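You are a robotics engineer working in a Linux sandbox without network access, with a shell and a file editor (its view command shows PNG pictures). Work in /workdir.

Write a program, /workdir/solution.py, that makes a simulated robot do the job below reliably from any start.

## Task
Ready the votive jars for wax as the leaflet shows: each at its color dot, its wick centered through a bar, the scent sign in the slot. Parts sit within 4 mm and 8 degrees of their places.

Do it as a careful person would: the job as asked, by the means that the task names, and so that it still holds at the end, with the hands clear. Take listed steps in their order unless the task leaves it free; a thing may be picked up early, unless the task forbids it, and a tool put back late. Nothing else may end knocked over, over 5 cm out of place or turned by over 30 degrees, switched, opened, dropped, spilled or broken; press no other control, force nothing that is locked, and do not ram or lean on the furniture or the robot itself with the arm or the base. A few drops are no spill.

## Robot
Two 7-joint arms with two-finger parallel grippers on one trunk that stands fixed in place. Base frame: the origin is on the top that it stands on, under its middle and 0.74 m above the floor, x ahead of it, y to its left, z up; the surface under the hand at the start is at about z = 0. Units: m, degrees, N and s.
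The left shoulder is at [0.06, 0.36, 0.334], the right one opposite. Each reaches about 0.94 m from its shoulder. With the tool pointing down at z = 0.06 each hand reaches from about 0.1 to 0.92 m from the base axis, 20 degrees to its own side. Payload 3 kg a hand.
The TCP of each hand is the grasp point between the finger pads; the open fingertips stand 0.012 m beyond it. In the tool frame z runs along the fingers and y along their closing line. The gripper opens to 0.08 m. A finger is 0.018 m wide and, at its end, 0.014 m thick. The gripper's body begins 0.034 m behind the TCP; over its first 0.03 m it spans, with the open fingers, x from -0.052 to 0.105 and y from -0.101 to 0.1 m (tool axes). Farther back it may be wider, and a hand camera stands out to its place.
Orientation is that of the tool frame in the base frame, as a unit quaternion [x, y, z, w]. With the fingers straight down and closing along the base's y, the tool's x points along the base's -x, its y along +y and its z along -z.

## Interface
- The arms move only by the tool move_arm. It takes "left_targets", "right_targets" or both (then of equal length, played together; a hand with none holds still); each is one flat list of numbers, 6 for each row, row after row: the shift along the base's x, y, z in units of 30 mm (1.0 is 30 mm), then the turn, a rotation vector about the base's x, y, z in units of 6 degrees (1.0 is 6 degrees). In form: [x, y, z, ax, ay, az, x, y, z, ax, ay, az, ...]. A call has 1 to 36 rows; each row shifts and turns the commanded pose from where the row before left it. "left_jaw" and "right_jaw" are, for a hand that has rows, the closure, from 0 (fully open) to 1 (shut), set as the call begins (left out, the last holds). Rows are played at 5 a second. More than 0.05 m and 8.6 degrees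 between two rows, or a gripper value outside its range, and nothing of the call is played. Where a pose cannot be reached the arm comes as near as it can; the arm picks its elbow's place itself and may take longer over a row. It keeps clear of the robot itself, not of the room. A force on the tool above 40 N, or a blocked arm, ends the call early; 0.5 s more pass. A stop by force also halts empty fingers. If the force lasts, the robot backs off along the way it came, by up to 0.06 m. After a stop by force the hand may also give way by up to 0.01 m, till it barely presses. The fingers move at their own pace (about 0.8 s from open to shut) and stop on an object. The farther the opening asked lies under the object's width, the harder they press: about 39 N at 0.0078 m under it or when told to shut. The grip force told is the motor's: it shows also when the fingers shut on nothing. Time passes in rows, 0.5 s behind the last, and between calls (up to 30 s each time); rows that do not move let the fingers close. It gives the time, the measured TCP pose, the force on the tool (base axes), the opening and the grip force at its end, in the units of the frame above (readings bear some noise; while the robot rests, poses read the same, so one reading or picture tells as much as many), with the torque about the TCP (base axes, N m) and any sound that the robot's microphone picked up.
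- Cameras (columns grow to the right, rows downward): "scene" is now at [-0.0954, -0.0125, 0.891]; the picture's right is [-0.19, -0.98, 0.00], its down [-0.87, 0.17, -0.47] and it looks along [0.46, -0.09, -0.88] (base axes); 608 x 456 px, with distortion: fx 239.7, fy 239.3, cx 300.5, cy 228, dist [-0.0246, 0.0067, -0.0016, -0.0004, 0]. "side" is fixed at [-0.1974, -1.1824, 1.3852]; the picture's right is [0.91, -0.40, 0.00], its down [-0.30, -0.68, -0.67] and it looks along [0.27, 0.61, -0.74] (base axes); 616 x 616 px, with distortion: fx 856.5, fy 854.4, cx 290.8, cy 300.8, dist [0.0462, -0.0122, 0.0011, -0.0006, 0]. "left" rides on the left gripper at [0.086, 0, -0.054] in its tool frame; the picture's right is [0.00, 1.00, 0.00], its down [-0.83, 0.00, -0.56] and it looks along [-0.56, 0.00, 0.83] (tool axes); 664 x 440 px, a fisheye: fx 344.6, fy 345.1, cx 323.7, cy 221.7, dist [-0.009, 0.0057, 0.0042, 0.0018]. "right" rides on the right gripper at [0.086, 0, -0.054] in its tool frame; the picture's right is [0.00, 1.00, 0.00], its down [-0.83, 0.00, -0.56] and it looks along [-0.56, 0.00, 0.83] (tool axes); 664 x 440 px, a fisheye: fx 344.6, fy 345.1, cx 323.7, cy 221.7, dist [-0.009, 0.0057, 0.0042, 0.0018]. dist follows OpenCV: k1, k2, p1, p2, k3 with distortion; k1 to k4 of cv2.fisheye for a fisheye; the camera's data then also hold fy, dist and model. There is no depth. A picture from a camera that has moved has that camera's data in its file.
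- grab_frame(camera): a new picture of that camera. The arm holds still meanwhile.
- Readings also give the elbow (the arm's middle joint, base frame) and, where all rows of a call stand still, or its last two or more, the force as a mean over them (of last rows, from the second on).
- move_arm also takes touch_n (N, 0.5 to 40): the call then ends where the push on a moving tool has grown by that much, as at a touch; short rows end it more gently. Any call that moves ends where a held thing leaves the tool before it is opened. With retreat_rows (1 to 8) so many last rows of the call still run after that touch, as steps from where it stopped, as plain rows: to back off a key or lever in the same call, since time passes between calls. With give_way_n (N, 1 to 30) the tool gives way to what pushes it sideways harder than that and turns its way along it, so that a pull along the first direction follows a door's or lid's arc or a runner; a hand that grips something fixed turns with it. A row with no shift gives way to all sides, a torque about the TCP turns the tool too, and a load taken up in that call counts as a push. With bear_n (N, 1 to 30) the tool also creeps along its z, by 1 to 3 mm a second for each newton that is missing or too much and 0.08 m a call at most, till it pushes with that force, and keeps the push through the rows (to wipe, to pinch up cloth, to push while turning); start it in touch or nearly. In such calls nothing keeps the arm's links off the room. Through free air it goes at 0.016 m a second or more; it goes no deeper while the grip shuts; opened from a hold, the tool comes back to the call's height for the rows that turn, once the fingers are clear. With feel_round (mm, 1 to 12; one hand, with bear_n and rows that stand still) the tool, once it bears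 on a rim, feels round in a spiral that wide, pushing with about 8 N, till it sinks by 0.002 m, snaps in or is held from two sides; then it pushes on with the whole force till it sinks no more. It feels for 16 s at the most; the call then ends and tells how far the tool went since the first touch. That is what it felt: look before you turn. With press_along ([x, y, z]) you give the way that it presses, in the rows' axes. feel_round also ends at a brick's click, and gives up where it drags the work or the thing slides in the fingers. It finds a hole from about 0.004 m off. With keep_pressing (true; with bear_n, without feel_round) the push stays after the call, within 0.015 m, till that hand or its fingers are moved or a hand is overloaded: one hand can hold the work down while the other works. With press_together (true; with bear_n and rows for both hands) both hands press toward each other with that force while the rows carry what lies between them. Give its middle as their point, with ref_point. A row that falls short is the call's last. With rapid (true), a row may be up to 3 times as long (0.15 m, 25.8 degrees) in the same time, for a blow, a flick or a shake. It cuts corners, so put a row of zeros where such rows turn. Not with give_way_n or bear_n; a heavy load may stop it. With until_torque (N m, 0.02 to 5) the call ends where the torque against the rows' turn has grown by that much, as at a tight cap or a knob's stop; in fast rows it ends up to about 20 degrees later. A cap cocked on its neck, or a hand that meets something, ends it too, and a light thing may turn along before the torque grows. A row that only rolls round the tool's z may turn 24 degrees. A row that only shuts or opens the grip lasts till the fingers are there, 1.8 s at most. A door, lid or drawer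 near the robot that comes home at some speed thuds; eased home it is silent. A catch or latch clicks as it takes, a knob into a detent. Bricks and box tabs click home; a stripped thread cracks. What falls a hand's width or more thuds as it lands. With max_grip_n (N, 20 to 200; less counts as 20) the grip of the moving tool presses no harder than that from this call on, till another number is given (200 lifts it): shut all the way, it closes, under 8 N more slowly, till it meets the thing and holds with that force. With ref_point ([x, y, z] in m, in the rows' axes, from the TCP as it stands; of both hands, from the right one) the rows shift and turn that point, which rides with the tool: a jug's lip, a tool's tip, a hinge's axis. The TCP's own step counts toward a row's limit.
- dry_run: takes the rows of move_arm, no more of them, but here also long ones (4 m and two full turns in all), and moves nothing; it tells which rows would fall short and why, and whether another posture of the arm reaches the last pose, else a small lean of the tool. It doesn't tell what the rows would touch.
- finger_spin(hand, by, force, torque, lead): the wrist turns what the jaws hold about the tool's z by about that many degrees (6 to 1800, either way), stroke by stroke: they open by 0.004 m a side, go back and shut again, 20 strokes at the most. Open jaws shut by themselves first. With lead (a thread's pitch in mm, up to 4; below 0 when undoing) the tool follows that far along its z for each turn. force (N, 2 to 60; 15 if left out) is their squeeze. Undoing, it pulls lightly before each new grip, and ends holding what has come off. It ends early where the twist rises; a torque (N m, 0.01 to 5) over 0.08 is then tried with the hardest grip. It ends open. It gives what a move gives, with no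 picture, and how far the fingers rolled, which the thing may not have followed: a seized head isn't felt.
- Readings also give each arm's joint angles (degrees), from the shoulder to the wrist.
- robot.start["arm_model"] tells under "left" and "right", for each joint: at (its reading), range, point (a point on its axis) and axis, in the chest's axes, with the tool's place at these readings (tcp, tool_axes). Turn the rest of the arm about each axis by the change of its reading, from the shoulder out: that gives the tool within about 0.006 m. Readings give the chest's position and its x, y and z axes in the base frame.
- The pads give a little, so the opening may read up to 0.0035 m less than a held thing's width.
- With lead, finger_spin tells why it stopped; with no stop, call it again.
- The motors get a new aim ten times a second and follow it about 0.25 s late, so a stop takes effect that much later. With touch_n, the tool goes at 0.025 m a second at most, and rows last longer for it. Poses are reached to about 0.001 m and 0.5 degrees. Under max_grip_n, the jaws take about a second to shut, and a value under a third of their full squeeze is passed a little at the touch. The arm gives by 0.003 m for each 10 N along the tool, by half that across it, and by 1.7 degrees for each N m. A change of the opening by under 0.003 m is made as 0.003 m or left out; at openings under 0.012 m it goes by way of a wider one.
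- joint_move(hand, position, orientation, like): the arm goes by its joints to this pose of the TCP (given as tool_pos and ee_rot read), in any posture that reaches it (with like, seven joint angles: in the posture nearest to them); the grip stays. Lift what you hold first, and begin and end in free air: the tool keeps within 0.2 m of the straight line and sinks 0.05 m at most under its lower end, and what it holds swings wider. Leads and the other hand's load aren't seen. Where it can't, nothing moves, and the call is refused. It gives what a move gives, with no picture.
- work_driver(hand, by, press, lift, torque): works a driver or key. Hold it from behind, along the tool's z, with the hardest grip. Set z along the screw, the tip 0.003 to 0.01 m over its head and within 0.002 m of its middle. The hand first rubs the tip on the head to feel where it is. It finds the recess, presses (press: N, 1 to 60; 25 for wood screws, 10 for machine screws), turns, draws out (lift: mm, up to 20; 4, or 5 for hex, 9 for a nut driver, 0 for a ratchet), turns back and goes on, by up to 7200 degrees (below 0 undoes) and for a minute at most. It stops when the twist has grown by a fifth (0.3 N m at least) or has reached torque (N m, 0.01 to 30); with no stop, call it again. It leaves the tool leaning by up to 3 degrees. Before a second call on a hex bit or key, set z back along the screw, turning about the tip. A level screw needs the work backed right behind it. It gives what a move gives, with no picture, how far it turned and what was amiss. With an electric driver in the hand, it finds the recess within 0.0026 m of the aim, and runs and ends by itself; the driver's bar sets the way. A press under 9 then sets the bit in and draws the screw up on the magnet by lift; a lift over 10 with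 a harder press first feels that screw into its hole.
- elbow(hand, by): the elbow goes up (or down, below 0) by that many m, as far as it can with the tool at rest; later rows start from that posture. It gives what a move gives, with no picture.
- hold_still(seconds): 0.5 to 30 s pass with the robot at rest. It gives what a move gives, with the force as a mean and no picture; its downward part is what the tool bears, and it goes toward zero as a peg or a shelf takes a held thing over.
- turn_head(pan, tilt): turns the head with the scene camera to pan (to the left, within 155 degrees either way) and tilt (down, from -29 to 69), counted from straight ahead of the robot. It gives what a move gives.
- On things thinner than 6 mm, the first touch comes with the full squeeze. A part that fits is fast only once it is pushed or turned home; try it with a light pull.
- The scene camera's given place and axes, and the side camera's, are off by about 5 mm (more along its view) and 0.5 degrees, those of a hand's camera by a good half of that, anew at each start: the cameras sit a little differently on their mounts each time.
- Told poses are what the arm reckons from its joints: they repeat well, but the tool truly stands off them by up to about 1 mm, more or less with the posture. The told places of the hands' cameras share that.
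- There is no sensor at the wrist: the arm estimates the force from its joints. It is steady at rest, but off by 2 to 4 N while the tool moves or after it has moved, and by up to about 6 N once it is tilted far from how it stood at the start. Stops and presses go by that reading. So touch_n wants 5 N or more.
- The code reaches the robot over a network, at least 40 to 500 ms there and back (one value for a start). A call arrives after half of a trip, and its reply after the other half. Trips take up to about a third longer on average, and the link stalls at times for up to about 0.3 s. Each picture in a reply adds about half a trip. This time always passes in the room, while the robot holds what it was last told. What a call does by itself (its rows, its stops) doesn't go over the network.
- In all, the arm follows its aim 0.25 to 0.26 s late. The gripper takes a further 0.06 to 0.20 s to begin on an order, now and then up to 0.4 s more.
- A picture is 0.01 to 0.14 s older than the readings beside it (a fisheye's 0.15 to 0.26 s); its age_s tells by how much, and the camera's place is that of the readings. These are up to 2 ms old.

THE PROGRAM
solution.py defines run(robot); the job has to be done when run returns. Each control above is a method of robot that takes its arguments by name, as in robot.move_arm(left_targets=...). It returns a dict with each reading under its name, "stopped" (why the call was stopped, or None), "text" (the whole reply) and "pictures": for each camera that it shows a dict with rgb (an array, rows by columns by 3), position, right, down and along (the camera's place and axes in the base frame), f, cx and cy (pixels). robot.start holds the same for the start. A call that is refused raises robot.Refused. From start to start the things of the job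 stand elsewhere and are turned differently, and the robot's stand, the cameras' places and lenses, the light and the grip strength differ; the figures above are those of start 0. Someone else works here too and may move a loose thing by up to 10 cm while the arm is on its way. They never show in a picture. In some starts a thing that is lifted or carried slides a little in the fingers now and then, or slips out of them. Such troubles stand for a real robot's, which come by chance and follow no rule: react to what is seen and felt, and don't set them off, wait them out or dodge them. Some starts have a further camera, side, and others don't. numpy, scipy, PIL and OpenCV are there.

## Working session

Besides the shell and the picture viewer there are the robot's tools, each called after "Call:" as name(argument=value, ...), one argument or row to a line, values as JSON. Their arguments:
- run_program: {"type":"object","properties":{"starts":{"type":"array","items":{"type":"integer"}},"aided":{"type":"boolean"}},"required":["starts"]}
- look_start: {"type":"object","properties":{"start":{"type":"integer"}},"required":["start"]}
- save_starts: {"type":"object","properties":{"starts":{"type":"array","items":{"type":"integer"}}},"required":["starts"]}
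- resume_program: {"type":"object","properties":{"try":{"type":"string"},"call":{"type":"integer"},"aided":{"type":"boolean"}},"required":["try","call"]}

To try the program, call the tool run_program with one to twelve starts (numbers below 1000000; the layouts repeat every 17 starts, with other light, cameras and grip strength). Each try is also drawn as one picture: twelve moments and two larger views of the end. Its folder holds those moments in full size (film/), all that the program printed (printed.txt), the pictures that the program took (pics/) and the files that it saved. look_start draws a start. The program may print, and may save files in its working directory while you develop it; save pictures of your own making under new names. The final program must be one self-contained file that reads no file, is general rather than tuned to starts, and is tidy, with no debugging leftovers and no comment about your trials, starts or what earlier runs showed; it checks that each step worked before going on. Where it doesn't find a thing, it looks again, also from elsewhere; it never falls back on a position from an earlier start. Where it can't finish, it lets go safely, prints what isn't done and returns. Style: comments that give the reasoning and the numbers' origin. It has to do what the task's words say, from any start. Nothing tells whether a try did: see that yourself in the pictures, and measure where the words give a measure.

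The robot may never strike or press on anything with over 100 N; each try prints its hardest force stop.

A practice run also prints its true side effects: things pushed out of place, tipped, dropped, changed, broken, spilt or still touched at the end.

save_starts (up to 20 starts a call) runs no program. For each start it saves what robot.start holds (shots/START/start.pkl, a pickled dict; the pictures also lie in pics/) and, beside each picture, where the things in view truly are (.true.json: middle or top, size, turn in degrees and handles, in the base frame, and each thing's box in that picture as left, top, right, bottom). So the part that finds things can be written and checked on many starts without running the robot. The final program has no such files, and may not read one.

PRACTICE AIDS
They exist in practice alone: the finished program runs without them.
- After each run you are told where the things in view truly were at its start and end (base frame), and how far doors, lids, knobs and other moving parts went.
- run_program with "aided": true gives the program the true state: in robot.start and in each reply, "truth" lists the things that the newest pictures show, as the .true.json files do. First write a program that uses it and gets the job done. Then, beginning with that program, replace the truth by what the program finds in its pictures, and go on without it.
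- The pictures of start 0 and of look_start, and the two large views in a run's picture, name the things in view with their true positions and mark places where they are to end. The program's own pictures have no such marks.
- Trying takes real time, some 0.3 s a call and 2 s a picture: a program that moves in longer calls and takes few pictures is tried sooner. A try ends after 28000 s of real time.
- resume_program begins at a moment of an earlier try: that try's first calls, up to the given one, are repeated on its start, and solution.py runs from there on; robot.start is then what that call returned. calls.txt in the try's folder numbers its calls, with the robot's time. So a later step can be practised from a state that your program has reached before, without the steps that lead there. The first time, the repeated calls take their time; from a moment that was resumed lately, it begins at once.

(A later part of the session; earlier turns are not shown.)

```bash
cd /workdir; cat src/80_job.py
```

```text
# ----------------------------------------------------------------------------
# The job
# ----------------------------------------------------------------------------

MOST_STEPS, MOST_TROUBLES = 40, 10      # ten steps and a last look do it when all goes well
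RIGHTING = 4                            # a cost; an easy move costs under 1, a tight one about 3

STAGES = {**dict.fromkeys(JARS.values(), 0), WICK: 1, BAR: 2, SIGN: 3}     # the leaflet's order

Seat = collections.namedtuple("Seat", "name shape pose stage")


def seats_on(tray, views):
    """The leaflet's steps: jars at their dots, a wick in each, a bar over each, the sign."""
    ys = RECESS_SPACING * np.array([1, 0, -1])
    dots = apply(tray, [(DOT_X, y, TRAY_TOP) for y in ys])
    votes = {colour: sum(view.inside(view.project(dots)) * sample(view.maps[colour], view.project(dots))
                         for view in views) for colour in COLOURS}
    colours = max(itertools.permutations(COLOURS),
                  key=lambda order: sum(votes[colour][i] for i, colour in enumerate(order)))
    seats = []
    for colour, y in zip(colours, ys):
        jar = tray @ shift(0, y, RECESS_FLOOR)
        seats += [Seat(f"{colour} jar at its dot", JARS[colour], jar, 0),
                  Seat(f"wick in the {colour} jar", WICK, jar @ shift(z=JAR_FLOOR), 1),
                  Seat(f"bar on the {colour} jar", BAR, jar @ shift(z=JAR_HEIGHT - BAR_NOTCH), 2)]
    slot = tray @ shift(SLOT_X, 0, SLOT_FLOOR) @ SIGN_FACING
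    return sorted(seats + [Seat("sign in the slot", SIGN, slot, 3)], key=lambda seat: seat.stage)


class Job:
    def __init__(self, robot):
        self.bench = Bench(robot)
        self.handler = Handler(self.bench)
        self.seats, self.foreseen_things = [], []

    def occupant(self, seat):
        for thing in self.bench.all(seat.shape):
            distance, angle = seat.shape.error(thing.pose, seat.pose)
            if distance < 0.003 and angle < 6:
                return thing
        return None

    def open_seats(self):
        return [seat for seat in self.seats if not self.occupant(seat)]

    def loose(self, shape):
        seated = [self.occupant(seat) for seat in self.seats]
        return [thing for thing in self.bench.all(shape) if thing not in seated]

    def goals(self, shape):
        """The open seats for a shape or, while none is open, all of them."""
        return ([seat.pose for seat in self.open_seats() if seat.shape is shape]
                or [seat.pose for seat in self.seats if seat.shape is shape])

    def ways_to_seat(self, things, crowd=()):
        """What has fallen over is better stood up first, to be taken anew with a surer grip."""
        shape = things[0].shape
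        return sorted((plan._replace(cost=plan.cost + RIGHTING * shape.rest_of(plan.thing.pose).steps)
                       for plan in self.handler.plans(things, self.goals(shape), crowd)),
                      key=lambda plan: plan.cost)

    def ways_to_rest(self, thing, steps, avoid=()):
        """Moves to a free place on the table, to lie so many regrips from the usual way."""
        rests = [rest for rest in thing.shape.rests if rest.steps == steps]
        return self.handler.plans([thing], self.handler.table_goals(thing, rests, avoid))

    def later_cost(self, shape, pose):
        """What it will cost to seat a thing from a pose, if it is the last of its stage."""
        stage = STAGES[shape]
        gone = [seat.shape for seat in self.seats if seat.stage <= stage]
        things = [thing for thing in self.bench.things if thing.shape not in gone]
        things += [Thing(seat.shape, seat.pose) for seat in self.seats if seat.stage < stage]
        crowd = [solid for seat in self.seats if seat.stage == stage
                 for solid in placed(seat.shape.solids, seat.pose)]
        with self.bench.imagining(things):
            plans = self.ways_to_seat([Thing(shape, pose)], crowd)
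        return plans[0].cost if plans else np.inf

    def onward_cost(self, thing, pose):
        """What it will cost to go on with a thing that has been set aside to a pose."""
        shape, steps = thing.shape, thing.shape.rest_of(pose).steps
        with self.bench.imagining([each for each in self.bench.things if each is not thing]):
            plans = self.ways_to_rest(Thing(shape, pose), steps - 1) if steps else []
            return plans[0].cost + steps if plans else self.later_cost(shape, pose)

    def ways_aside(self, thing, avoid=()):
        """Moves to a free place on the table that bring a thing nearer to its seat."""
        for steps in range(thing.shape.rest_of(thing.pose).steps + 1):
            plans, onward = self.ways_to_rest(thing, steps, avoid), {}
            for plan in plans:
                # Planning onward is slow, so it ends once there are a few good places.
                if id(plan.goal) not in onward and np.isfinite([*onward.values()]).sum() < 4:
                    onward[id(plan.goal)] = self.onward_cost(thing, plan.goal)
            plans = [plan._replace(cost=plan.cost + onward[id(plan.goal)]) for plan in plans
                     if np.isfinite(onward.get(id(plan.goal), np.inf))]
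            if plans:
                return sorted(plans, key=lambda plan: plan.cost)
        return []

    def over(self, shape, pose):
        """The parts that a shape would meet on its way straight up from a pose."""
        poses = np.array([shift(z=height) @ pose for height in np.arange(0, 0.1, 0.008)])
        return [thing for thing in self.bench.parts()
                if clearance(poses, shape.solids, thing.solids(), 0.01).min() < 0.002]

    def in_the_way(self, seat):
        """The parts that are in or over a seat, apart from those that it rests on."""
        below = [self.occupant(other) for other in self.seats if other.stage < seat.stage]
        return [thing for thing in self.over(seat.shape, seat.pose) if thing not in below]

    def burden(self, thing):
        """The parts that are in or on a thing, and would come up with it."""
        return [other for other in self.over(thing.shape, thing.pose)
                if STAGES[other.shape] > STAGES[thing.shape]
                and other.middle[2] > thing.middle[2] - 0.005]

    def hemming(self, thing):
        """As few parts as have to go before a hand can get at a thing; None if that won't do."""
        def is_free(gone):
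            with self.bench.imagining([each for each in self.bench.things if each not in gone]):
                return (np.isfinite(self.handler.taking_cost(thing))
                        or self.handler.ways_to_push(thing))

        gone = [] if is_free([]) else [other for other in self.bench.parts() if other is not thing]
        if not is_free(gone):
            return None
        # What lies lowest in a stack is the most work to move, so it is the first to be spared.
        for other in sorted(gone, key=lambda other: (STAGES[other.shape],
                                                     -norm(other.middle - thing.middle))):
            fewer = [each for each in gone if each is not other]
            gone = fewer if is_free(fewer) else gone
        return gone + [each for other in gone + [thing] for each in self.burden(other)
                       if each is not thing]

    def ways_to_free(self, thing):
        """Moves that set a thing aside, or push it out, or take away what hems it in."""
        hemming = self.hemming(thing)
        if hemming == []:
            return self.ways_aside(thing) or self.handler.ways_to_push(thing)
        tries = (self.ways_aside(other, [thing]) for other in hemming or [] if not self.burden(other))
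        return next(filter(None, tries), [])

    def ways_ahead(self, stage):
        """What the hand could hardly get at beside the filled tray is moved while it can."""
        for shape in dict.fromkeys(seat.shape for seat in self.open_seats()):
            for thing in self.loose(shape):
                if thing in self.foreseen_things:
                    continue
                cost, is_due = self.later_cost(shape, thing.pose), STAGES[shape] == stage
                if cost > 3: note('later', thing.shape.name, thing.middle, round(cost, 2))
                if np.isinf(cost):
                    plans = (is_due and self.ways_to_fill([thing])) or self.ways_to_free(thing)
                else:
                    plans = [plan for plan in self.ways_aside(thing) if plan.cost < cost
                             ] if cost > 4.5 and not is_due else []
                if plans:
                    return plans
                self.foreseen_things.append(thing)
        return []

    def ways_to_fill(self, things):
        """Moves of one of these things of a kind to a seat that nothing else is in the way of."""
        blockers = {id(seat.pose): self.in_the_way(seat) for seat in self.open_seats()
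                    if seat.shape is things[0].shape}
        return [plan for plan in self.ways_to_seat(things)
                if set(blockers[id(plan.goal)]) <= {plan.thing} and not self.burden(plan.thing)]

    def next_plans(self):
        """The moves that may come next, best first."""
        stage = self.open_seats()[0].stage
        plans = self.ways_ahead(stage)
        if plans:
            return plans
        seats = [seat for seat in self.open_seats() if seat.stage == stage]
        kinds = [self.loose(shape) for shape in dict.fromkeys(seat.shape for seat in seats)]
        plans = [plan for things in kinds if things for plan in self.ways_to_fill(things)]
        if plans and min(plan.cost for plan in plans) > RIGHTING:
            plans += [plan for thing in itertools.chain(*kinds)
                      if thing.shape.rest_of(thing.pose).steps for plan in self.ways_aside(thing)]
        # The topmost of what is in the way goes first.
        hindering = sorted((thing for seat in seats for thing in self.in_the_way(seat)),
                           key=lambda thing: -thing.middle[2])
        for thing in itertools.chain(hindering, *kinds):
            plans = plans or self.ways_to_free(thing)
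        return sorted(plans, key=lambda plan: plan.cost)

    def inspect(self):
        """Looks at the finished tray from several sides; tells whether all is still in place."""
        bench = self.bench
        views = bench.views_of(self.occupant(self.seats[-1]), 3)
        return bool(views) and bench.check(bench.parts(), views, strict=True) and not self.open_seats()

    def step(self):
        """Does the next thing that is needed; tells whether the job is done."""
        bench = self.bench
        if not self.seats:
            self.seats = seats_on(*bench.survey())
            if bench.missing():
                bench.find_lost()
        for arm in bench.arms:
            if arm.load:
                self.handler.empty_hand(arm)
        if bench.lost or any(not self.loose(seat.shape) for seat in self.open_seats()[:1]):
            bench.find_lost()
        for jar in bench.jars():
            if jar.is_doubtful and abs(jar.pose[2, 2]) > 0.98:
                with contextlib.suppress(NoWay):
                    self.handler.feel_mouth(jar)
        if not self.open_seats():
            return self.inspect()
        plans = self.next_plans()
        if not plans:
            # What seems out of reach may have been seen wrongly, so it is looked for anew.
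            seat = self.open_seats()[0]
            for thing in self.loose(seat.shape):
                bench.lose(thing)
            raise Trouble(f"no way was found to put the {seat.name}")
        self.handler.move(plans)
        return False

    def work(self):
        troubles = 0
        for _ in range(MOST_STEPS):
            try:
                if self.step():
                    return
            except (Trouble, self.bench.robot.Refused) as trouble:
                note('TROUBLE', trouble)
                troubles += 1
                if troubles > MOST_TROUBLES:
                    raise
                print(f"Trying again, since {trouble}.")
        raise Trouble("too many moves were needed")

    def stand_clear(self):
        """Empties the hands and takes them away from the work."""
        for arm in sorted(self.bench.arms, key=lambda arm: arm.is_parked):
            try:
                if arm.load:
                    self.handler.empty_hand(arm)
            except Trouble:
                self.handler.set_down(arm)
            arm.rise_clear()
            with contextlib.suppress(Trouble):
                arm.park()


def run(robot):
    job = Job(robot)
    try:
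        job.work()
    except Exception as reason:     # whatever went wrong, the hands have to let go safely
        print(f"Giving up, since {reason}.")
    job.stand_clear()
    undone = [seat.name for seat in job.open_seats()] if job.seats else ["all of the job"]
    print(f"Not done: {', '.join(undone)}." if undone else "The jars are ready for wax.")
```

```bash
cd /workdir; cat src/50_arm.py
```

```text
# ----------------------------------------------------------------------------
# Moving an arm
# ----------------------------------------------------------------------------

class Trouble(Exception):
    """A step did not work; the message tells what was seen or felt."""


class NoWay(Trouble):
    """No free way was found, and nothing has moved."""


TRAVEL_GAP = 0.016      # kept from everything in free air: pose errors and cut corners
ROW_LENGTH, ROW_TURN = 0.04, 8.0        # a row may have 0.05 m and 8.6 degrees
HOVER = 0.05            # this far back from a grip, the fingertips are clear of the thing
PARTS_HEIGHT = 0.12     # no part reaches higher, even a wick that stands on the tray
TOUCH = 9               # N: well over the 2 to 4 N by which the force of a moving arm is off
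SHIFT_UNIT, TURN_UNIT, MOST_ROWS = 0.03, 6.0, 36


def rows_between(poses):
    shifts = np.diff(poses[:, :3, 3], axis=0) / SHIFT_UNIT
    turns = Rotation.from_matrix(poses[1:, :3, :3] @ poses[:-1, :3, :3].transpose(0, 2, 1))
    return np.hstack([shifts, turns.as_rotvec(degrees=True) / TURN_UNIT])


def straight(start, goal, step):
    """Poses on the straight line, both ends included."""
    distance, angle = apart(start, goal)
    shares = np.linspace(0, 1, 1 + max(1, math.ceil(max(distance / step, angle / ROW_TURN))))
    spin = Rotation.from_matrix(goal[:3, :3] @ start[:3, :3].T).as_rotvec()
    poses = np.tile(start, (len(shares), 1, 1))
    poses[:, :3, :3] = Rotation.from_rotvec(np.outer(shares, spin)).as_matrix() @ start[:3, :3]
    poses[:, :3, 3] += np.outer(shares, goal[:3, 3] - start[:3, 3])
    return poses


class Arm:
    def __init__(self, bench, hand):
        self.bench, self.hand = bench, hand
        start = bench.robot.start
        told = start["arm_model"][hand]
        self.model = ArmModel(told, start["chest position"])
        self.pose = pose_of(self.model.chest + told["tcp"],
                            Rotation.from_matrix(np.array(told["tool_axes"]).T).as_matrix())
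        self.mount = inverse(self.pose) @ camera_pose(start["pictures"][hand])
        self.camera = Camera()
        self.load, self.grip = None, None   # what is held, and its pose in the tool frame
        self.width, self.source = 0.0, None     # the width held, and where the load stood
        self.way_out = None                 # from among things, the pose in free air
        self.at_rest = True
        self.parked_solids = []

    def reading(self, name):
        return self.bench.readings[f"{self.hand}_{name}"]

    @property
    def opening(self):
        return self.reading("opening")

    def holds(self):
        """The pads give a little, and empty fingers read about 0."""
        return max(self.width - 0.0035, 0.001) < self.opening < self.width + 0.002

    def own_solids(self):
        links = self.model.links(self.reading("joint angles"))
        return links + placed(HAND_BODY + fingers(self.opening), self.pose)

    def carried(self):
        load = placed(self.load.shape.solids, self.grip) if self.load else []
        return HAND_BODY + fingers(self.opening) + load

    def judge(self, poses, carried, obstacles, enough=0.03):
        """Ease and least gap of arm, hand and load at each pose."""
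        ease, gaps = self.model.room(poses, obstacles, enough)
        hand = clearance(poses, carried, obstacles + self.model.pedestal, enough)
        return ease, np.minimum(gaps, hand)

    def grade(self, poses, opening, obstacles, rise, planning=True):
        """What it costs to work at each pose: infinite where it can't be done.

        An empty hand comes and goes along its fingers; a load goes straight up or down by rise.
        A plan keeps some room in reserve, since a thing is never held just as planned.
        """
        # Fingers at most 80 degrees from straight down, closing within 28 degrees of level.
        down, least_ease, least_gap = (0.17, 0.05, 0.003) if planning else (0.07, -0.1, 0.0005)
        costs = np.where((-poses[:, 2, 2] > down) & (np.abs(poses[:, 2, 1]) < 0.47), 0, np.inf)
        for up, back in ((0, 0), (0, HOVER), (rise, 0), (0, HOVER / 2), (rise / 2, 0)):
            index = np.flatnonzero(np.isfinite(costs))
            if not len(index):
                break
            trial = shift(z=up) @ poses[index] @ shift(z=-back)
            ease, gaps = self.judge(trial, HAND_BODY, obstacles, 0.02)
            tips = clearance(trial, fingers(opening), obstacles, 0.005)
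            cost = 1.5 * (1 - ease) ** 2 + 2.5 * (1 - gaps / 0.02) ** 2 + (1 - tips / 0.005) ** 2 / 2
            cost[(ease < least_ease) | (gaps < least_gap) | (tips < least_gap - 0.0023)] = np.inf
            costs[index] = np.maximum(costs[index], cost)
        return costs

    # Ways are planned in (radius, azimuth, height, yaw against the azimuth, pitch, roll)
    # about the shoulder. A line in these goes round the pedestal and winds no joint up.

    def _polar(self, pose):
        x, y, z, yaw, pitch, roll = states_of(pose)[0]
        offset = (x, y) - self.model.shoulder[:2]
        return np.array([norm(offset), heading(offset), z, wrap(yaw - heading(offset)), pitch, roll])

    def _poses(self, polar):
        radius, azimuth, z, yaw, pitch, roll = np.atleast_2d(polar).T
        x = self.model.shoulder[0] + radius * np.cos(np.radians(azimuth))
        y = self.model.shoulder[1] + radius * np.sin(np.radians(azimuth))
        return tool_poses(np.stack([x, y, z, yaw + azimuth, pitch, roll], 1))

    @staticmethod
    def _extent(a, b):
        """Upper bounds of the tool's travel and turn between polar states."""
        step = b - a
        arc = np.maximum(a[..., 0], b[..., 0]) * np.radians(step[..., 1])
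        return (np.sqrt(step[..., 0] ** 2 + arc ** 2 + step[..., 2] ** 2),
                np.hypot(step[..., 1] + step[..., 3], step[..., 4]) + np.abs(step[..., 5]))

    def _leg(self, a, b, step, angle):
        travel, turning = self._extent(a, b)
        return self._poses(np.linspace(a, b, 1 + max(1, math.ceil(max(travel / step,
                                                                      turning / angle)))))

    def route(self, start, goal, carried, obstacles):
        """The shortest free chain of polar states over a few likely ones, or None."""
        ends = np.array([self._polar(start), self._polar(goal)])
        nodes = list(ends)
        for height in (0.07, 0.11, 0.15, 0.2, 0.27, 0.36, 0.46):
            for radius, azimuth, z, yaw, pitch, roll in ends:
                if height > z - 0.02:
                    nodes += [(radius, azimuth, height, yaw, pitch, roll),
                              (np.clip(radius, 0.36, 0.5), azimuth, height, yaw, pitch / 2, 0)]
            middle = ends.mean(0)
            nodes += [(radius, middle[1], height, middle[3], middle[4], 0)
                      for radius in (0.28, 0.38, 0.5)]
        nodes = np.array(nodes, float)
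        end_poses = self._poses(ends)
        end_ease, end_gaps = self.judge(end_poses, carried, obstacles)
        if end_ease[1] < -0.1 or end_gaps[1] < 0:
            return None

        def is_free(poses):
            # Either end may be tighter than free air; the demand grows away from it.
            away = norm(poses[:, None, :3, 3] - end_poses[:, :3, 3])
            ease, gaps = self.judge(poses, carried, obstacles, TRAVEL_GAP)
            return ((gaps >= np.minimum(TRAVEL_GAP, (end_gaps - 0.002 + away / 8).min(1)))
                    & (ease >= np.minimum(0.1, (end_ease - 0.1 + away).min(1))))

        nodes = np.vstack([ends, nodes[2:][is_free(self._poses(nodes[2:]))]])
        travel, turning = self._extent(nodes[:, None], nodes[None])
        costs = np.hypot(travel, turning * ROW_LENGTH / ROW_TURN / 2) + 0.02
        proven = set()
        for _ in range(120):
            totals, before = dijkstra(costs, indices=0, return_predecessors=True)
            if np.isinf(totals[1]):
                break
            chain = [1]
            while chain[0]:
                chain.insert(0, before[chain[0]])
            for leg in zip(chain, chain[1:]):
                if leg not in proven and not is_free(self._leg(*nodes[list(leg)], 0.015, 6)).all():
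                    costs[leg] = costs[leg[::-1]] = np.inf
                    break
                proven.add(leg)
            else:
                return nodes[chain]
        return None

    def reaches(self, poses):
        """Asks the robot whether it could follow these poses from where it stands."""
        keep = np.unique(np.linspace(0, len(poses) - 1, MOST_ROWS).round().astype(int))
        rows = rows_between(np.concatenate([[self.pose], poses[keep]]))
        reply = self.bench.robot.dry_run(**{f"{self.hand}_targets": rows.ravel().tolist()})
        return not any("fall short" in key for key in reply)

    def play(self, rows, **options):
        """Plays rows; returns why the robot stopped early, if it did."""
        stopped = None
        for first in range(0, len(rows), MOST_ROWS):
            part = np.ravel(rows[first:first + MOST_ROWS]).tolist()
            self.at_rest = False
            self.bench.readings = self.bench.robot.move_arm(**{f"{self.hand}_targets": part},
                                                            **options)
            self.pose = pose_of(self.reading("tool_pos"),
                                Rotation.from_quat(self.reading("ee_rot")).as_matrix())
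            stopped = self.bench.readings["stopped"]
            if stopped:
                break
        return stopped

    def slide(self, goal, step=0.02, **options):
        """Goes straight to a pose; returns why it stopped early, if it did."""
        return self.play(rows_between(straight(self.pose, goal, step)), **options)

    def feel_down(self, poses):
        """Goes gently through poses till something stops it; tells whether nothing did."""
        for pose in poses:
            stopped = self.slide(pose, 0.002, touch_n=TOUCH)
            note('down', np.round((self.pose - poses[-1])[:3, 3] * 1000, 1), stopped and stopped[:20], self.reading('wrist_force'))
            # A call that ends just short of the touch force leaves the arm bent by 2 to 3 mm.
            if stopped or (self.pose - pose)[2, 3] > 0.002:
                return False
        return True

    def come_out(self):
        if self.way_out is not None:
            self.slide(self.way_out, 0.012)
            self.way_out = None

    def rise_clear(self):
        """Goes straight up till the hand is above anything that may stand on the table."""
        self.come_out()
        lowest = min(apply(self.pose @ solid.pose, solid.samples)[:, 2].min() - solid.pad
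                     for solid in self.carried())
        if lowest < PARTS_HEIGHT + TRAVEL_GAP:
            self.slide(shift(z=PARTS_HEIGHT + TRAVEL_GAP - lowest) @ self.pose)

    def travel(self, goal, opening=None):
        """Goes to a pose through free air, with the empty fingers going to an opening."""
        self.come_out()
        carried = self.carried() + (fingers(opening) if opening is not None else [])
        chain = self.route(self.pose, goal, carried, self.bench.obstacles(self))
        if chain is None:
            raise NoWay(f"the {self.hand} hand has no free way")
        # Each leg repeats the pose before it: that row of rest keeps the corner sharp.
        step = ROW_LENGTH * (0.7 if self.load else 1)
        poses = np.concatenate([self._leg(a, b, step, ROW_TURN) for a, b in zip(chain, chain[1:])])
        if not self.reaches(poses[1:]):
            raise NoWay(f"the {self.hand} arm would fall short")
        stopped = self.play(rows_between(poses), **({} if opening is None else self.jaw(opening)))
        distance, angle = apart(self.pose, goal)
        if stopped or distance > 0.008 or angle > 3:
            raise Trouble(f"the {self.hand} hand ended {1000 * distance:.0f} mm and "
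                          f"{angle:.0f} degrees off its goal ({stopped or 'no stop'})")

    def jaw(self, opening):
        return {f"{self.hand}_jaw": float(np.clip(1 - opening / FULL_OPENING, 0, 1))}

    def set_fingers(self, opening, **options):
        """The rows of rest cover the gripper's delay and its slow, force-limited closing."""
        self.play(np.zeros((7 if opening == 0 else 3, 6)), **self.jaw(opening), **options)

    def look(self):
        """A picture at rest. It is up to 0.26 s old, and the arm as much behind its aim."""
        if not self.at_rest:
            self.bench.readings = self.bench.robot.hold_still(seconds=0.5)
            self.at_rest = True
        picture = self.bench.robot.grab_frame(camera=self.hand)["pictures"][self.hand]
        # The camera's place is told more finely than the tool's.
        self.pose = camera_pose(picture) @ inverse(self.mount)
        other = self.bench.other(self)
        screens = placed(HAND_BODY[:3] + fingers(self.opening), self.pose, 0.001)
        screens += self.model.links(self.reading("joint angles"))
        screens += placed(other.own_solids(), np.eye(4), 0.002)
        screens += placed(self.model.pedestal + other.model.pedestal + HEAD_POST, np.eye(4), 0.006)
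        return View(picture, self.camera, screens)

    def pose_to_see(self, point, distance, yaw, pitch):
        """The tool's pose that shows a point in the open upper part of the picture."""
        pose = tool_poses((0, 0, 0, yaw, pitch, 0))[0]
        seen = apply(pose @ self.mount, distance * unit(np.array([0, -0.1, 1])))
        return shift(*point - seen) @ pose

    @property
    def parking_pose(self):
        """High in front of the shoulder, so that the other arm passes below."""
        return tool_poses((*self.model.shoulder[:2] + (0.30, 0), 0.52, 0, 30, 0))[0]

    @property
    def is_parked(self):
        return apart(self.pose, self.parking_pose)[0] < 0.02

    def park(self):
        if not self.is_parked:
            self.travel(self.parking_pose)
        self.parked_solids = self.own_solids()
```

```bash
cd /workdir; cat src/70_handling.py
```

```text
# ----------------------------------------------------------------------------
# Taking a thing and putting it down
# ----------------------------------------------------------------------------

RUN_UP = 0.008          # how far behind a thing the fingers come down to push it
FINGER_ROOM = 0.009     # the least by which open fingers are wider than the thing
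# Where a thing is tried, in mm from its place along its own x and y, till it goes in.
TRIES = ((0, 0), (0, 0), (2, 0), (-2, 0), (0, 1.5), (0, -1.5))
# The slot is 1 mm wider than the sign, which is no more than the arm's scatter. So each try
# of the sign is a series of light dips, this many mm to its side.
DIPS = (0, 0.4, -0.4, 0.8, -0.8, 1.2, -1.2, 1.6, -1.6)
SEATED = 0.006          # after a touch the hand gives way by up to 4 mm; a rim is 10 mm higher

# A move of a thing to a goal: the arm, its tool's pose where it takes the thing, and the width
# held. With no width, the shut fingers push the thing along the table.
Plan = collections.namedtuple("Plan", "cost thing goal arm pick width")


def free_height(shape, pose, obstacles):
    """How far above a pose a thing is 0.01 m clear of all that it stands in or beside."""
    heights = np.arange(0.01, 0.13, 0.002)
    gaps = clearance(np.array([shift(z=height) @ pose for height in heights]), shape.solids,
                     obstacles, 0.012)
    return heights[gaps < 0.0095].max(initial=0.008) + 0.002


def widest_opening(pose, width, obstacles):
    """Fingers that open wider forgive more, as far as there is room."""
    poses = np.array([pose @ shift(z=-HOVER * share) for share in (0, 0.3, 0.6, 1)])
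    tightest = clearance(poses, fingers(width + FINGER_ROOM), obstacles, 0.004).min()
    for room in (0.022, 0.015):
        if clearance(poses, fingers(width + room), obstacles, 0.004).min() > tightest - 0.0005:
            return width + room
    return width + FINGER_ROOM


def grip_costs(arm, shape, pose, obstacles, wanted=True):
    """For each wanted grip and each spin of a thing at a pose: the cost and the tool's pose."""
    poses = pose @ shape.spins @ np.array([grip.pose for grip in shape.grips])[:, None]
    widths = np.array([grip.width for grip in shape.grips])
    costs = np.full(poses.shape[:2], np.inf)
    rise = free_height(shape, pose, obstacles)
    for width in np.unique(widths):
        index = (widths == width) & wanted
        costs[index] = arm.grade(poses[index].reshape(-1, 4, 4), width + FINGER_ROOM, obstacles,
                                 rise).reshape(-1, len(shape.spins))
    # Other things being equal, the camera stays toward the shoulder, with the wrist unwound.
    outward = unit((pose[:3, 3] - arm.model.shoulder) * (1, 1, 0))
    return costs + 0.1 * (1 + poses[:, :, :3, 0] @ outward), poses


def between_pads(held, grip):
    """A thing's pose in the tool frame once the pads have squared and centred it."""
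    pitch = heading((held[:3, :3] @ grip[:3, :3])[[2, 0], 2])
    return shift(*apply(held, grip[:3, 3]) * (1, 0, 1)) @ turn("y", pitch) @ inverse(grip)


def pushing_poses(thing, direction):
    """The tool's poses behind a flat thing: square to it, the shut fingers 2 mm off the table."""
    poses = tool_poses([(*thing.middle[:2], 0.002, heading(direction) + yaw, pitch, 0)
                        for yaw in range(0, 360, 90) for pitch in (0, -25, 25, -50, 50)])
    tips = apply(poses, np.concatenate([solid.pose[:3, 3] + solid.samples @ solid.pose[:3, :3].T
                                        for solid in fingers(0)[:2]])) - poses[:, None, :3, 3]
    back = ((thing.middle - thing.points) @ direction).max() + (tips @ direction).max(1) + RUN_UP
    poses[:, :3, 3] -= np.outer(back, direction) + np.outer(tips[:, :, 2].min(1), UP)
    return poses


def way_down(rise):
    """A thing's poses, from its place, on the way down from just above the entry."""
    # The joints' friction sets the tool aside by up to 1 mm, alike all the way down.
    # So each short stretch measures it, and the next one makes up for it.
    return [shift(z=height) for height in (rise - 0.004, rise - 0.007, -0.002, -0.007)]


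def way_into_slot(end, lean):
    """The sign's poses on its way into a slot that has no chamfer and 1 mm to spare at each end.

    Leaning, it has the corner under the fingers go in first, well inside the slot. That then
    goes along to the slot's end, and from there the other corner is sure to fit.
    """
    corner, rim = shift(end * SIGN_LENGTH / 2), TRAY_TOP - SLOT_FLOOR
    inside, home = (-0.002, 0.0015) if lean else (0, 0)
    steps = ((inside, rim + 0.006, lean), (inside, rim + 0.003, lean), (inside, rim - 0.005, lean),
             (home, rim - 0.005, lean), (home, rim - 0.008, 0), (0, -0.007, 0))
    return np.array([shift(end * along, 0, height) @ corner @ turn("y", end * angle)
                     @ inverse(corner) for along, height, angle in steps])


class Handler:
    def __init__(self, bench):
        self.bench = bench
        self.failed_picks = []

    def plans(self, things, goals, crowd=()):
        """The ways to move one of these things of a kind to one of the goals, best first.

        The crowd are further solids that may stand round when the thing is taken.
        """
        bench, shape, plans = self.bench, things[0].shape, []
        own_costs = np.array([grip.cost for grip in shape.grips])
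        for arm in bench.arms:
            picks = {thing: grip_costs(arm, shape, thing.pose,
                                       [*bench.obstacles(arm, [thing], parked=True), *crowd])
                     for thing in things}
            wanted = np.any([np.isfinite(costs) for costs, _ in picks.values()], (0, 2))
            obstacles = bench.obstacles(arm, things, parked=True)
            # Changing arms takes time, since the other one has to make way.
            extra = own_costs + (0 if bench.other(arm).is_parked else 0.4)
            for goal in goals if wanted.any() else []:
                placing, _ = grip_costs(arm, shape, goal, obstacles, wanted)
                placing = np.min([np.roll(placing, -spin, 1) + cost
                                  for spin, cost in enumerate(shape.spin_costs)], 0)
                for thing, (picking, poses) in picks.items():
                    costs = extra[:, None] + picking + placing + self.mistrust(poses)
                    plans += [Plan(costs[i].min(), thing, goal, arm, poses[i, costs[i].argmin()],
                                   shape.grips[i].width)
                              for i in np.argsort(costs.min(1))[:2] if np.isfinite(costs[i].min())]
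        return sorted(plans, key=lambda plan: plan.cost)

    def mistrust(self, poses):
        """What has just gone wrong is tried again only when there is little else."""
        return sum(1.5 * (norm((poses - pick)[..., :3, 3]) < 0.02)
                   * (np.abs(poses - pick)[..., :3, :3].max((-1, -2)) < 0.4)
                   for pick in self.failed_picks)

    def taking_cost(self, thing):
        return min(grip_costs(arm, thing.shape, thing.pose,
                              self.bench.obstacles(arm, [thing], parked=True))[0].min()
                   for arm in self.bench.arms)

    def ways_to_push(self, thing):
        """Pushes of a thing that lies on the table, toward a place where a hand can take it."""
        bench, shape, plans = self.bench, thing.shape, []
        heights = thing.points[:, 2]
        if shape not in (BAR, SIGN) or heights.min() > 0.004 or heights.max() > 0.04:
            return []
        lengths = np.array([0, 0.015, 0.03, 0.05, 0.07, 0.09, 0.115, 0.14, 0.17, 0.2])
        with bench.imagining([each for each in bench.things if each is not thing]):
            for side in range(0, 360, 90):
                direction = turn("z", heading(thing.pose[:3, 0]) + side)[:3, 0]
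                way = np.array([shift(*length * direction) for length in lengths])
                gaps = clearance(way @ thing.pose, shape.solids, bench.surroundings()[1:], 0.005)
                way = way[np.minimum.accumulate(gaps) > gaps[0] - 0.001]
                onward = [self.taking_cost(Thing(shape, step @ thing.pose)) + 10 * length
                          for step, length in zip(way, lengths)]
                last, poses = np.argmin(onward), pushing_poses(thing, direction)
                for arm in bench.arms if last else []:
                    obstacles = bench.obstacles(arm, parked=True)
                    costs = np.maximum.accumulate([arm.grade(step @ poses, 0, obstacles, 0)
                                                   for step in way[:last + 1]])
                    costs += onward[last] + np.abs(poses[:, 2, 0]) + self.mistrust(poses)
                    # Where the hand can't go all the way in one posture, it goes a part.
                    plans += [Plan(costs[end].min() + 30 * (lengths[last] - lengths[end]), thing,
                                   way[end] @ thing.pose, arm, poses[costs[end].argmin()], 0)
                              for end in range(1, last + 1) if np.isfinite(costs[end].min())]
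        return sorted(plans, key=lambda plan: plan.cost)

    def table_goals(self, thing, rests, avoid=()):
        """Poses of a thing at the roomiest places on the table, near ones preferred."""
        bench, goals = self.bench, []
        grid = np.array([(x, y, 0.02) for x in np.arange(0.14, 0.6, 0.02)
                         for y in np.arange(min(bench.known_ys), max(bench.known_ys), 0.02)])
        solids = bench.surroundings([thing])[1:] + [
            solid for arm in bench.arms for solid in arm.model.pedestal]
        room = np.min([solid.distance(grid) for solid in solids], 0)
        merit = np.minimum(room, 0.13) - 0.1 * norm(grid - thing.middle)
        merit[(room < 0.065) | (norm(grid - thing.middle) < 0.04)] = -np.inf
        for other in avoid:
            merit[norm(grid - other.middle) < 0.2] = -np.inf
        for _ in range(6):
            if np.isinf(merit.max()):
                break
            spot = grid[merit.argmax()]
            merit[norm(grid - spot) < 0.09] = -np.inf
            goals += [shift(*spot[:2]) @ turn("z", yaw) @ shift(*-apply(rest.pose, thing.shape.middle)[:2])
                      @ rest.pose for rest in rests for yaw in range(0, rest.period or 1, 45)]
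        return goals

    def move(self, plans):
        """Carries out the first of the plans for which the arm has a way."""
        for plan in plans[:8]:
            note('plan', plan.thing.shape.name, round(plan.cost, 2), plan.arm.hand, states_of(plan.pick)[0], '->', plan.goal[:3, 3])
            self.failed_picks.append(plan.pick)
            try:
                taken = self.take(plan) if plan.width else self.push(plan)
            except NoWay as e:
                note('noway', e)
                continue
            if taken:
                self.put(plan.arm, plan.goal)
                self.failed_picks.pop()
            return
        raise Trouble("no arm has a way to take the next part")

    def push(self, plan):
        bench, arm, thing = self.bench, plan.arm, plan.thing
        planned, way = thing.pose, (plan.goal - thing.pose)[:3, 3]
        bench.other(arm).park()
        arm.travel(plan.pick @ shift(z=-HOVER), 0.0)
        if not (bench.check([thing], [arm.look()], strict=True)
                and thing.shape.error(thing.pose, planned)[0] < 0.004):
            return
        arm.slide(plan.pick, 0.006, touch_n=TOUCH)
        if apart(arm.pose, plan.pick)[0] < 0.003:
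            arm.slide(shift(*way + RUN_UP * unit(way)) @ plan.pick, 0.005, touch_n=TOUCH)
            thing.pose, thing.is_vouched = plan.goal, False
        arm.slide(arm.pose @ shift(z=-HOVER), 0.012)
        bench.check([thing], [arm.look()], strict=True)

    def take(self, plan):
        """Takes the thing up. Returns False if it was not as the plan has it."""
        bench, arm, thing = self.bench, plan.arm, plan.thing
        shape, planned = thing.shape, thing.pose
        grip = inverse(planned) @ plan.pick
        bench.other(arm).park()
        obstacles = bench.obstacles(arm, [thing])
        rise = free_height(shape, planned, obstacles)
        arm.travel(plan.pick @ shift(z=-HOVER), widest_opening(plan.pick, plan.width, obstacles))
        if not arm.reaches(np.array([plan.pick, shift(z=rise) @ plan.pick])):
            raise NoWay(f"the {arm.hand} arm would fall short of the {shape.name}")
        for back in (HOVER, 0):
            view = arm.look()
            others = [other for other in bench.on_table() if back and other is not thing]
            seen = [bench.check([thing], [view], strict=back > 0), bench.check(others, [view])]
            distance, angle = shape.error(thing.pose, planned)
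            if not all(seen) or distance > 0.006 or angle > 8:
                return False
            pick = shape.nearest(thing.pose, planned) @ grip
            if apart(arm.pose, pick @ shift(z=-back))[0] > 0.002:
                arm.slide(pick @ shift(z=-back))
            if back:
                arm.way_out = arm.pose
                if arm.slide(pick, 0.006, touch_n=TOUCH) and apart(arm.pose, pick)[0] > 0.005:
                    bench.lose(thing)
                    raise Trouble(f"the fingers met something on their way to the {shape.name}")
        # Bar and sign may be held far off their middles; glass and wax get the lightest grip.
        arm.set_fingers(0, max_grip_n=200 if shape in (BAR, SIGN) else 20)
        arm.load, arm.width, arm.source = thing, plan.width, thing.pose
        for each in bench.things:
            each.is_vouched = False
        arm.grip = between_pads(inverse(arm.pose) @ shape.nearest(thing.pose, planned), grip)
        note('held', arm.grip @ grip, arm.opening)
        if not arm.holds():
            raise Trouble(f"the fingers shut to {1000 * arm.opening:.0f} mm on the {shape.name}")
        arm.way_out = None
        arm.slide(shift(z=rise) @ arm.pose, 0.006)
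        self.see_load(arm)
        return True

    def see_load(self, arm):
        """Looks how the thing sits in the fingers; returns the view and how far it has slid."""
        thing, view = arm.load, arm.look()
        if not arm.holds():
            raise Trouble(f"the {thing.shape.name} slipped out of the fingers")
        expected = arm.pose @ arm.grip
        fit = fit_held(thing.shape, expected, arm.pose, view, self.bench.solids([thing]))
        thing.pose = thing.shape.nearest(fit.pose, expected)
        note('load', thing, fit, 'SLID' if thing.shape.error(thing.pose, expected)[0] > .002 else '', inverse(arm.pose) @ thing.pose @ inverse(arm.grip), round(arm.opening, 4))
        arm.grip = inverse(arm.pose) @ thing.pose
        return view, thing.shape.error(thing.pose, expected)

    def bring_over(self, arm, goal):
        """Carries the load to just above the goal; returns the goal as turned, and the height."""
        shape = arm.load.shape
        obstacles = self.bench.obstacles(arm)
        rise = free_height(shape, goal, obstacles)
        poses = goal @ shape.spins @ inverse(arm.grip)
        costs = arm.grade(poses, arm.width + FINGER_ROOM, obstacles, rise, planning=False)
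        costs += shape.spin_costs + [apart(pose, arm.pose)[1] / 300 for pose in poses]
        for index in np.argsort(costs)[:min(4, np.isfinite(costs).sum())]:
            with contextlib.suppress(NoWay):
                arm.travel(shift(z=rise) @ poses[index])
                return goal @ shape.spins[index], rise
        raise NoWay(f"the {shape.name} can't be brought to its place as it is held")

    def lower(self, arm, aim, rise):
        """Lowers the load till it touches; returns by how much it stays above its aim."""
        to_tool, tracks = inverse(arm.grip), [way_down(rise) @ aim]
        arm.way_out = shift(z=rise) @ aim @ to_tool
        if arm.load.shape is SIGN and self.bench.is_over_tray(aim[:3, 3]):
            # Edge-on, a turn of several degrees in the fingers can escape the camera.
            for lean in (10, 7, 4, 0):
                track = aim @ way_into_slot(np.sign(to_tool[0, 3]) or 1, lean)
                ease, gaps = arm.judge(track[:-1] @ to_tool, HAND_BODY, self.bench.obstacles(arm))
                if gaps.min() > 0.001 and ease.min() > -0.1:
                    break
            tracks = [track @ shift(y=dip / 1000) for dip in DIPS]
        for index, track in enumerate(tracks):
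            if index:
                arm.slide(shift(z=0.005) @ arm.pose)
            arm.feel_down(track @ to_tool)
            short = (arm.pose @ arm.grip - aim)[2, 3]
            if short < SEATED or not arm.holds():
                break
        return short

    def put(self, arm, goal):
        bench, thing = self.bench, arm.load
        for offset in TRIES:
            for _ in range(4):
                aim, rise = self.bring_over(arm, goal)
                view, (distance, angle) = self.see_load(arm)
                if distance < 0.003 and angle < 3:
                    break
            if bench.is_over_tray(aim[:3, 3]):
                aim = bench.tray_shift(view) @ aim
            short = self.lower(arm, aim @ shift(*0.001 * np.array(offset)), rise)
            # A wick or a bar can be caught only 35 mm or more up, so less than
            # that is a slide in the fingers, which the camera may miss.
            if short < (0.02 if thing.shape in (WICK, BAR) else SEATED) or not arm.holds():
                break
            arm.come_out()
        else:
            raise Trouble(f"the {thing.shape.name} stops {1000 * short:.0f} mm above its place")
        if short > 0.001 and arm.holds():
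            arm.slide(shift(z=-min(short, 0.003)) @ arm.pose, 0.002)
        self.let_go(arm)
        thing.pose, view = aim, arm.look()
        bench.check([thing], [view], strict=True)
        bench.check([other for other in bench.parts() if other is not thing
                     and norm(other.middle - thing.middle) < 0.04], [view])

    def feel_mouth(self, jar):
        """A glass jar looks much alike from both ends, so shut fingers feel which one is up."""
        bench = self.bench
        # The tips, 0.012 m beyond the TCP, go 0.01 m deep.
        poses = tool_poses([(*jar.middle + (JAR_HEIGHT / 2 + 0.002) * UP, yaw, 0, 0)
                            for yaw in range(0, 360, 15)])
        costs = [(cost, arm, pose) for arm in bench.arms for cost, pose in zip(
            arm.grade(poses, 0, bench.obstacles(arm, [jar], parked=True), 0), poses)]
        cost, arm, pose = min(costs, key=lambda each: each[0])
        if np.isinf(cost):
            return
        bench.other(arm).park()
        arm.travel(pose @ shift(z=-HOVER), 0.0)
        if bench.check([jar], [arm.look()], strict=True):
            arm.way_out = arm.pose
            is_open = arm.feel_down([shift(*(jar.middle - pose[:3, 3])[:2]) @ pose])
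            arm.come_out()
            if is_open != (jar.pose[2, 2] > 0):
                jar.pose = jar.pose @ shift(z=JAR_HEIGHT) @ turn("y", 180)
            jar.is_doubtful = not is_open
            note('mouth', jar, is_open)

    def let_go(self, arm):
        thing, obstacles = arm.load, self.bench.obstacles(arm)
        thing.pose, arm.load = arm.pose @ arm.grip, None
        arm.set_fingers(widest_opening(arm.pose, arm.width, obstacles))
        arm.way_out = arm.pose @ shift(z=-HOVER)
        arm.come_out()

    def set_down(self, arm):
        """Lowers what the fingers still hold onto whatever is below, and lets go."""
        thing = arm.load
        if not thing:
            return
        if arm.holds():
            arm.slide(shift(z=-arm.pose[2, 3]) @ arm.pose, 0.004, touch_n=TOUCH)
        self.let_go(arm)
        # It is sought below where it left the fingers.
        thing.pose = shift(z=-thing.pose[2, 3]) @ thing.pose
        self.bench.lose(thing)

    def empty_hand(self, arm):
        """Puts a load on a free place, else where it came from, else down where it is."""
        if arm.holds():
            arm.come_out()
            rests = sorted(arm.load.shape.rests, key=lambda rest: rest.steps)
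            goals = [goal for rest in rests for goal in self.table_goals(arm.load, [rest])]
            for goal in goals + [arm.source]:
                with contextlib.suppress(NoWay):
                    self.put(arm, goal)
                    return
        self.set_down(arm)
```

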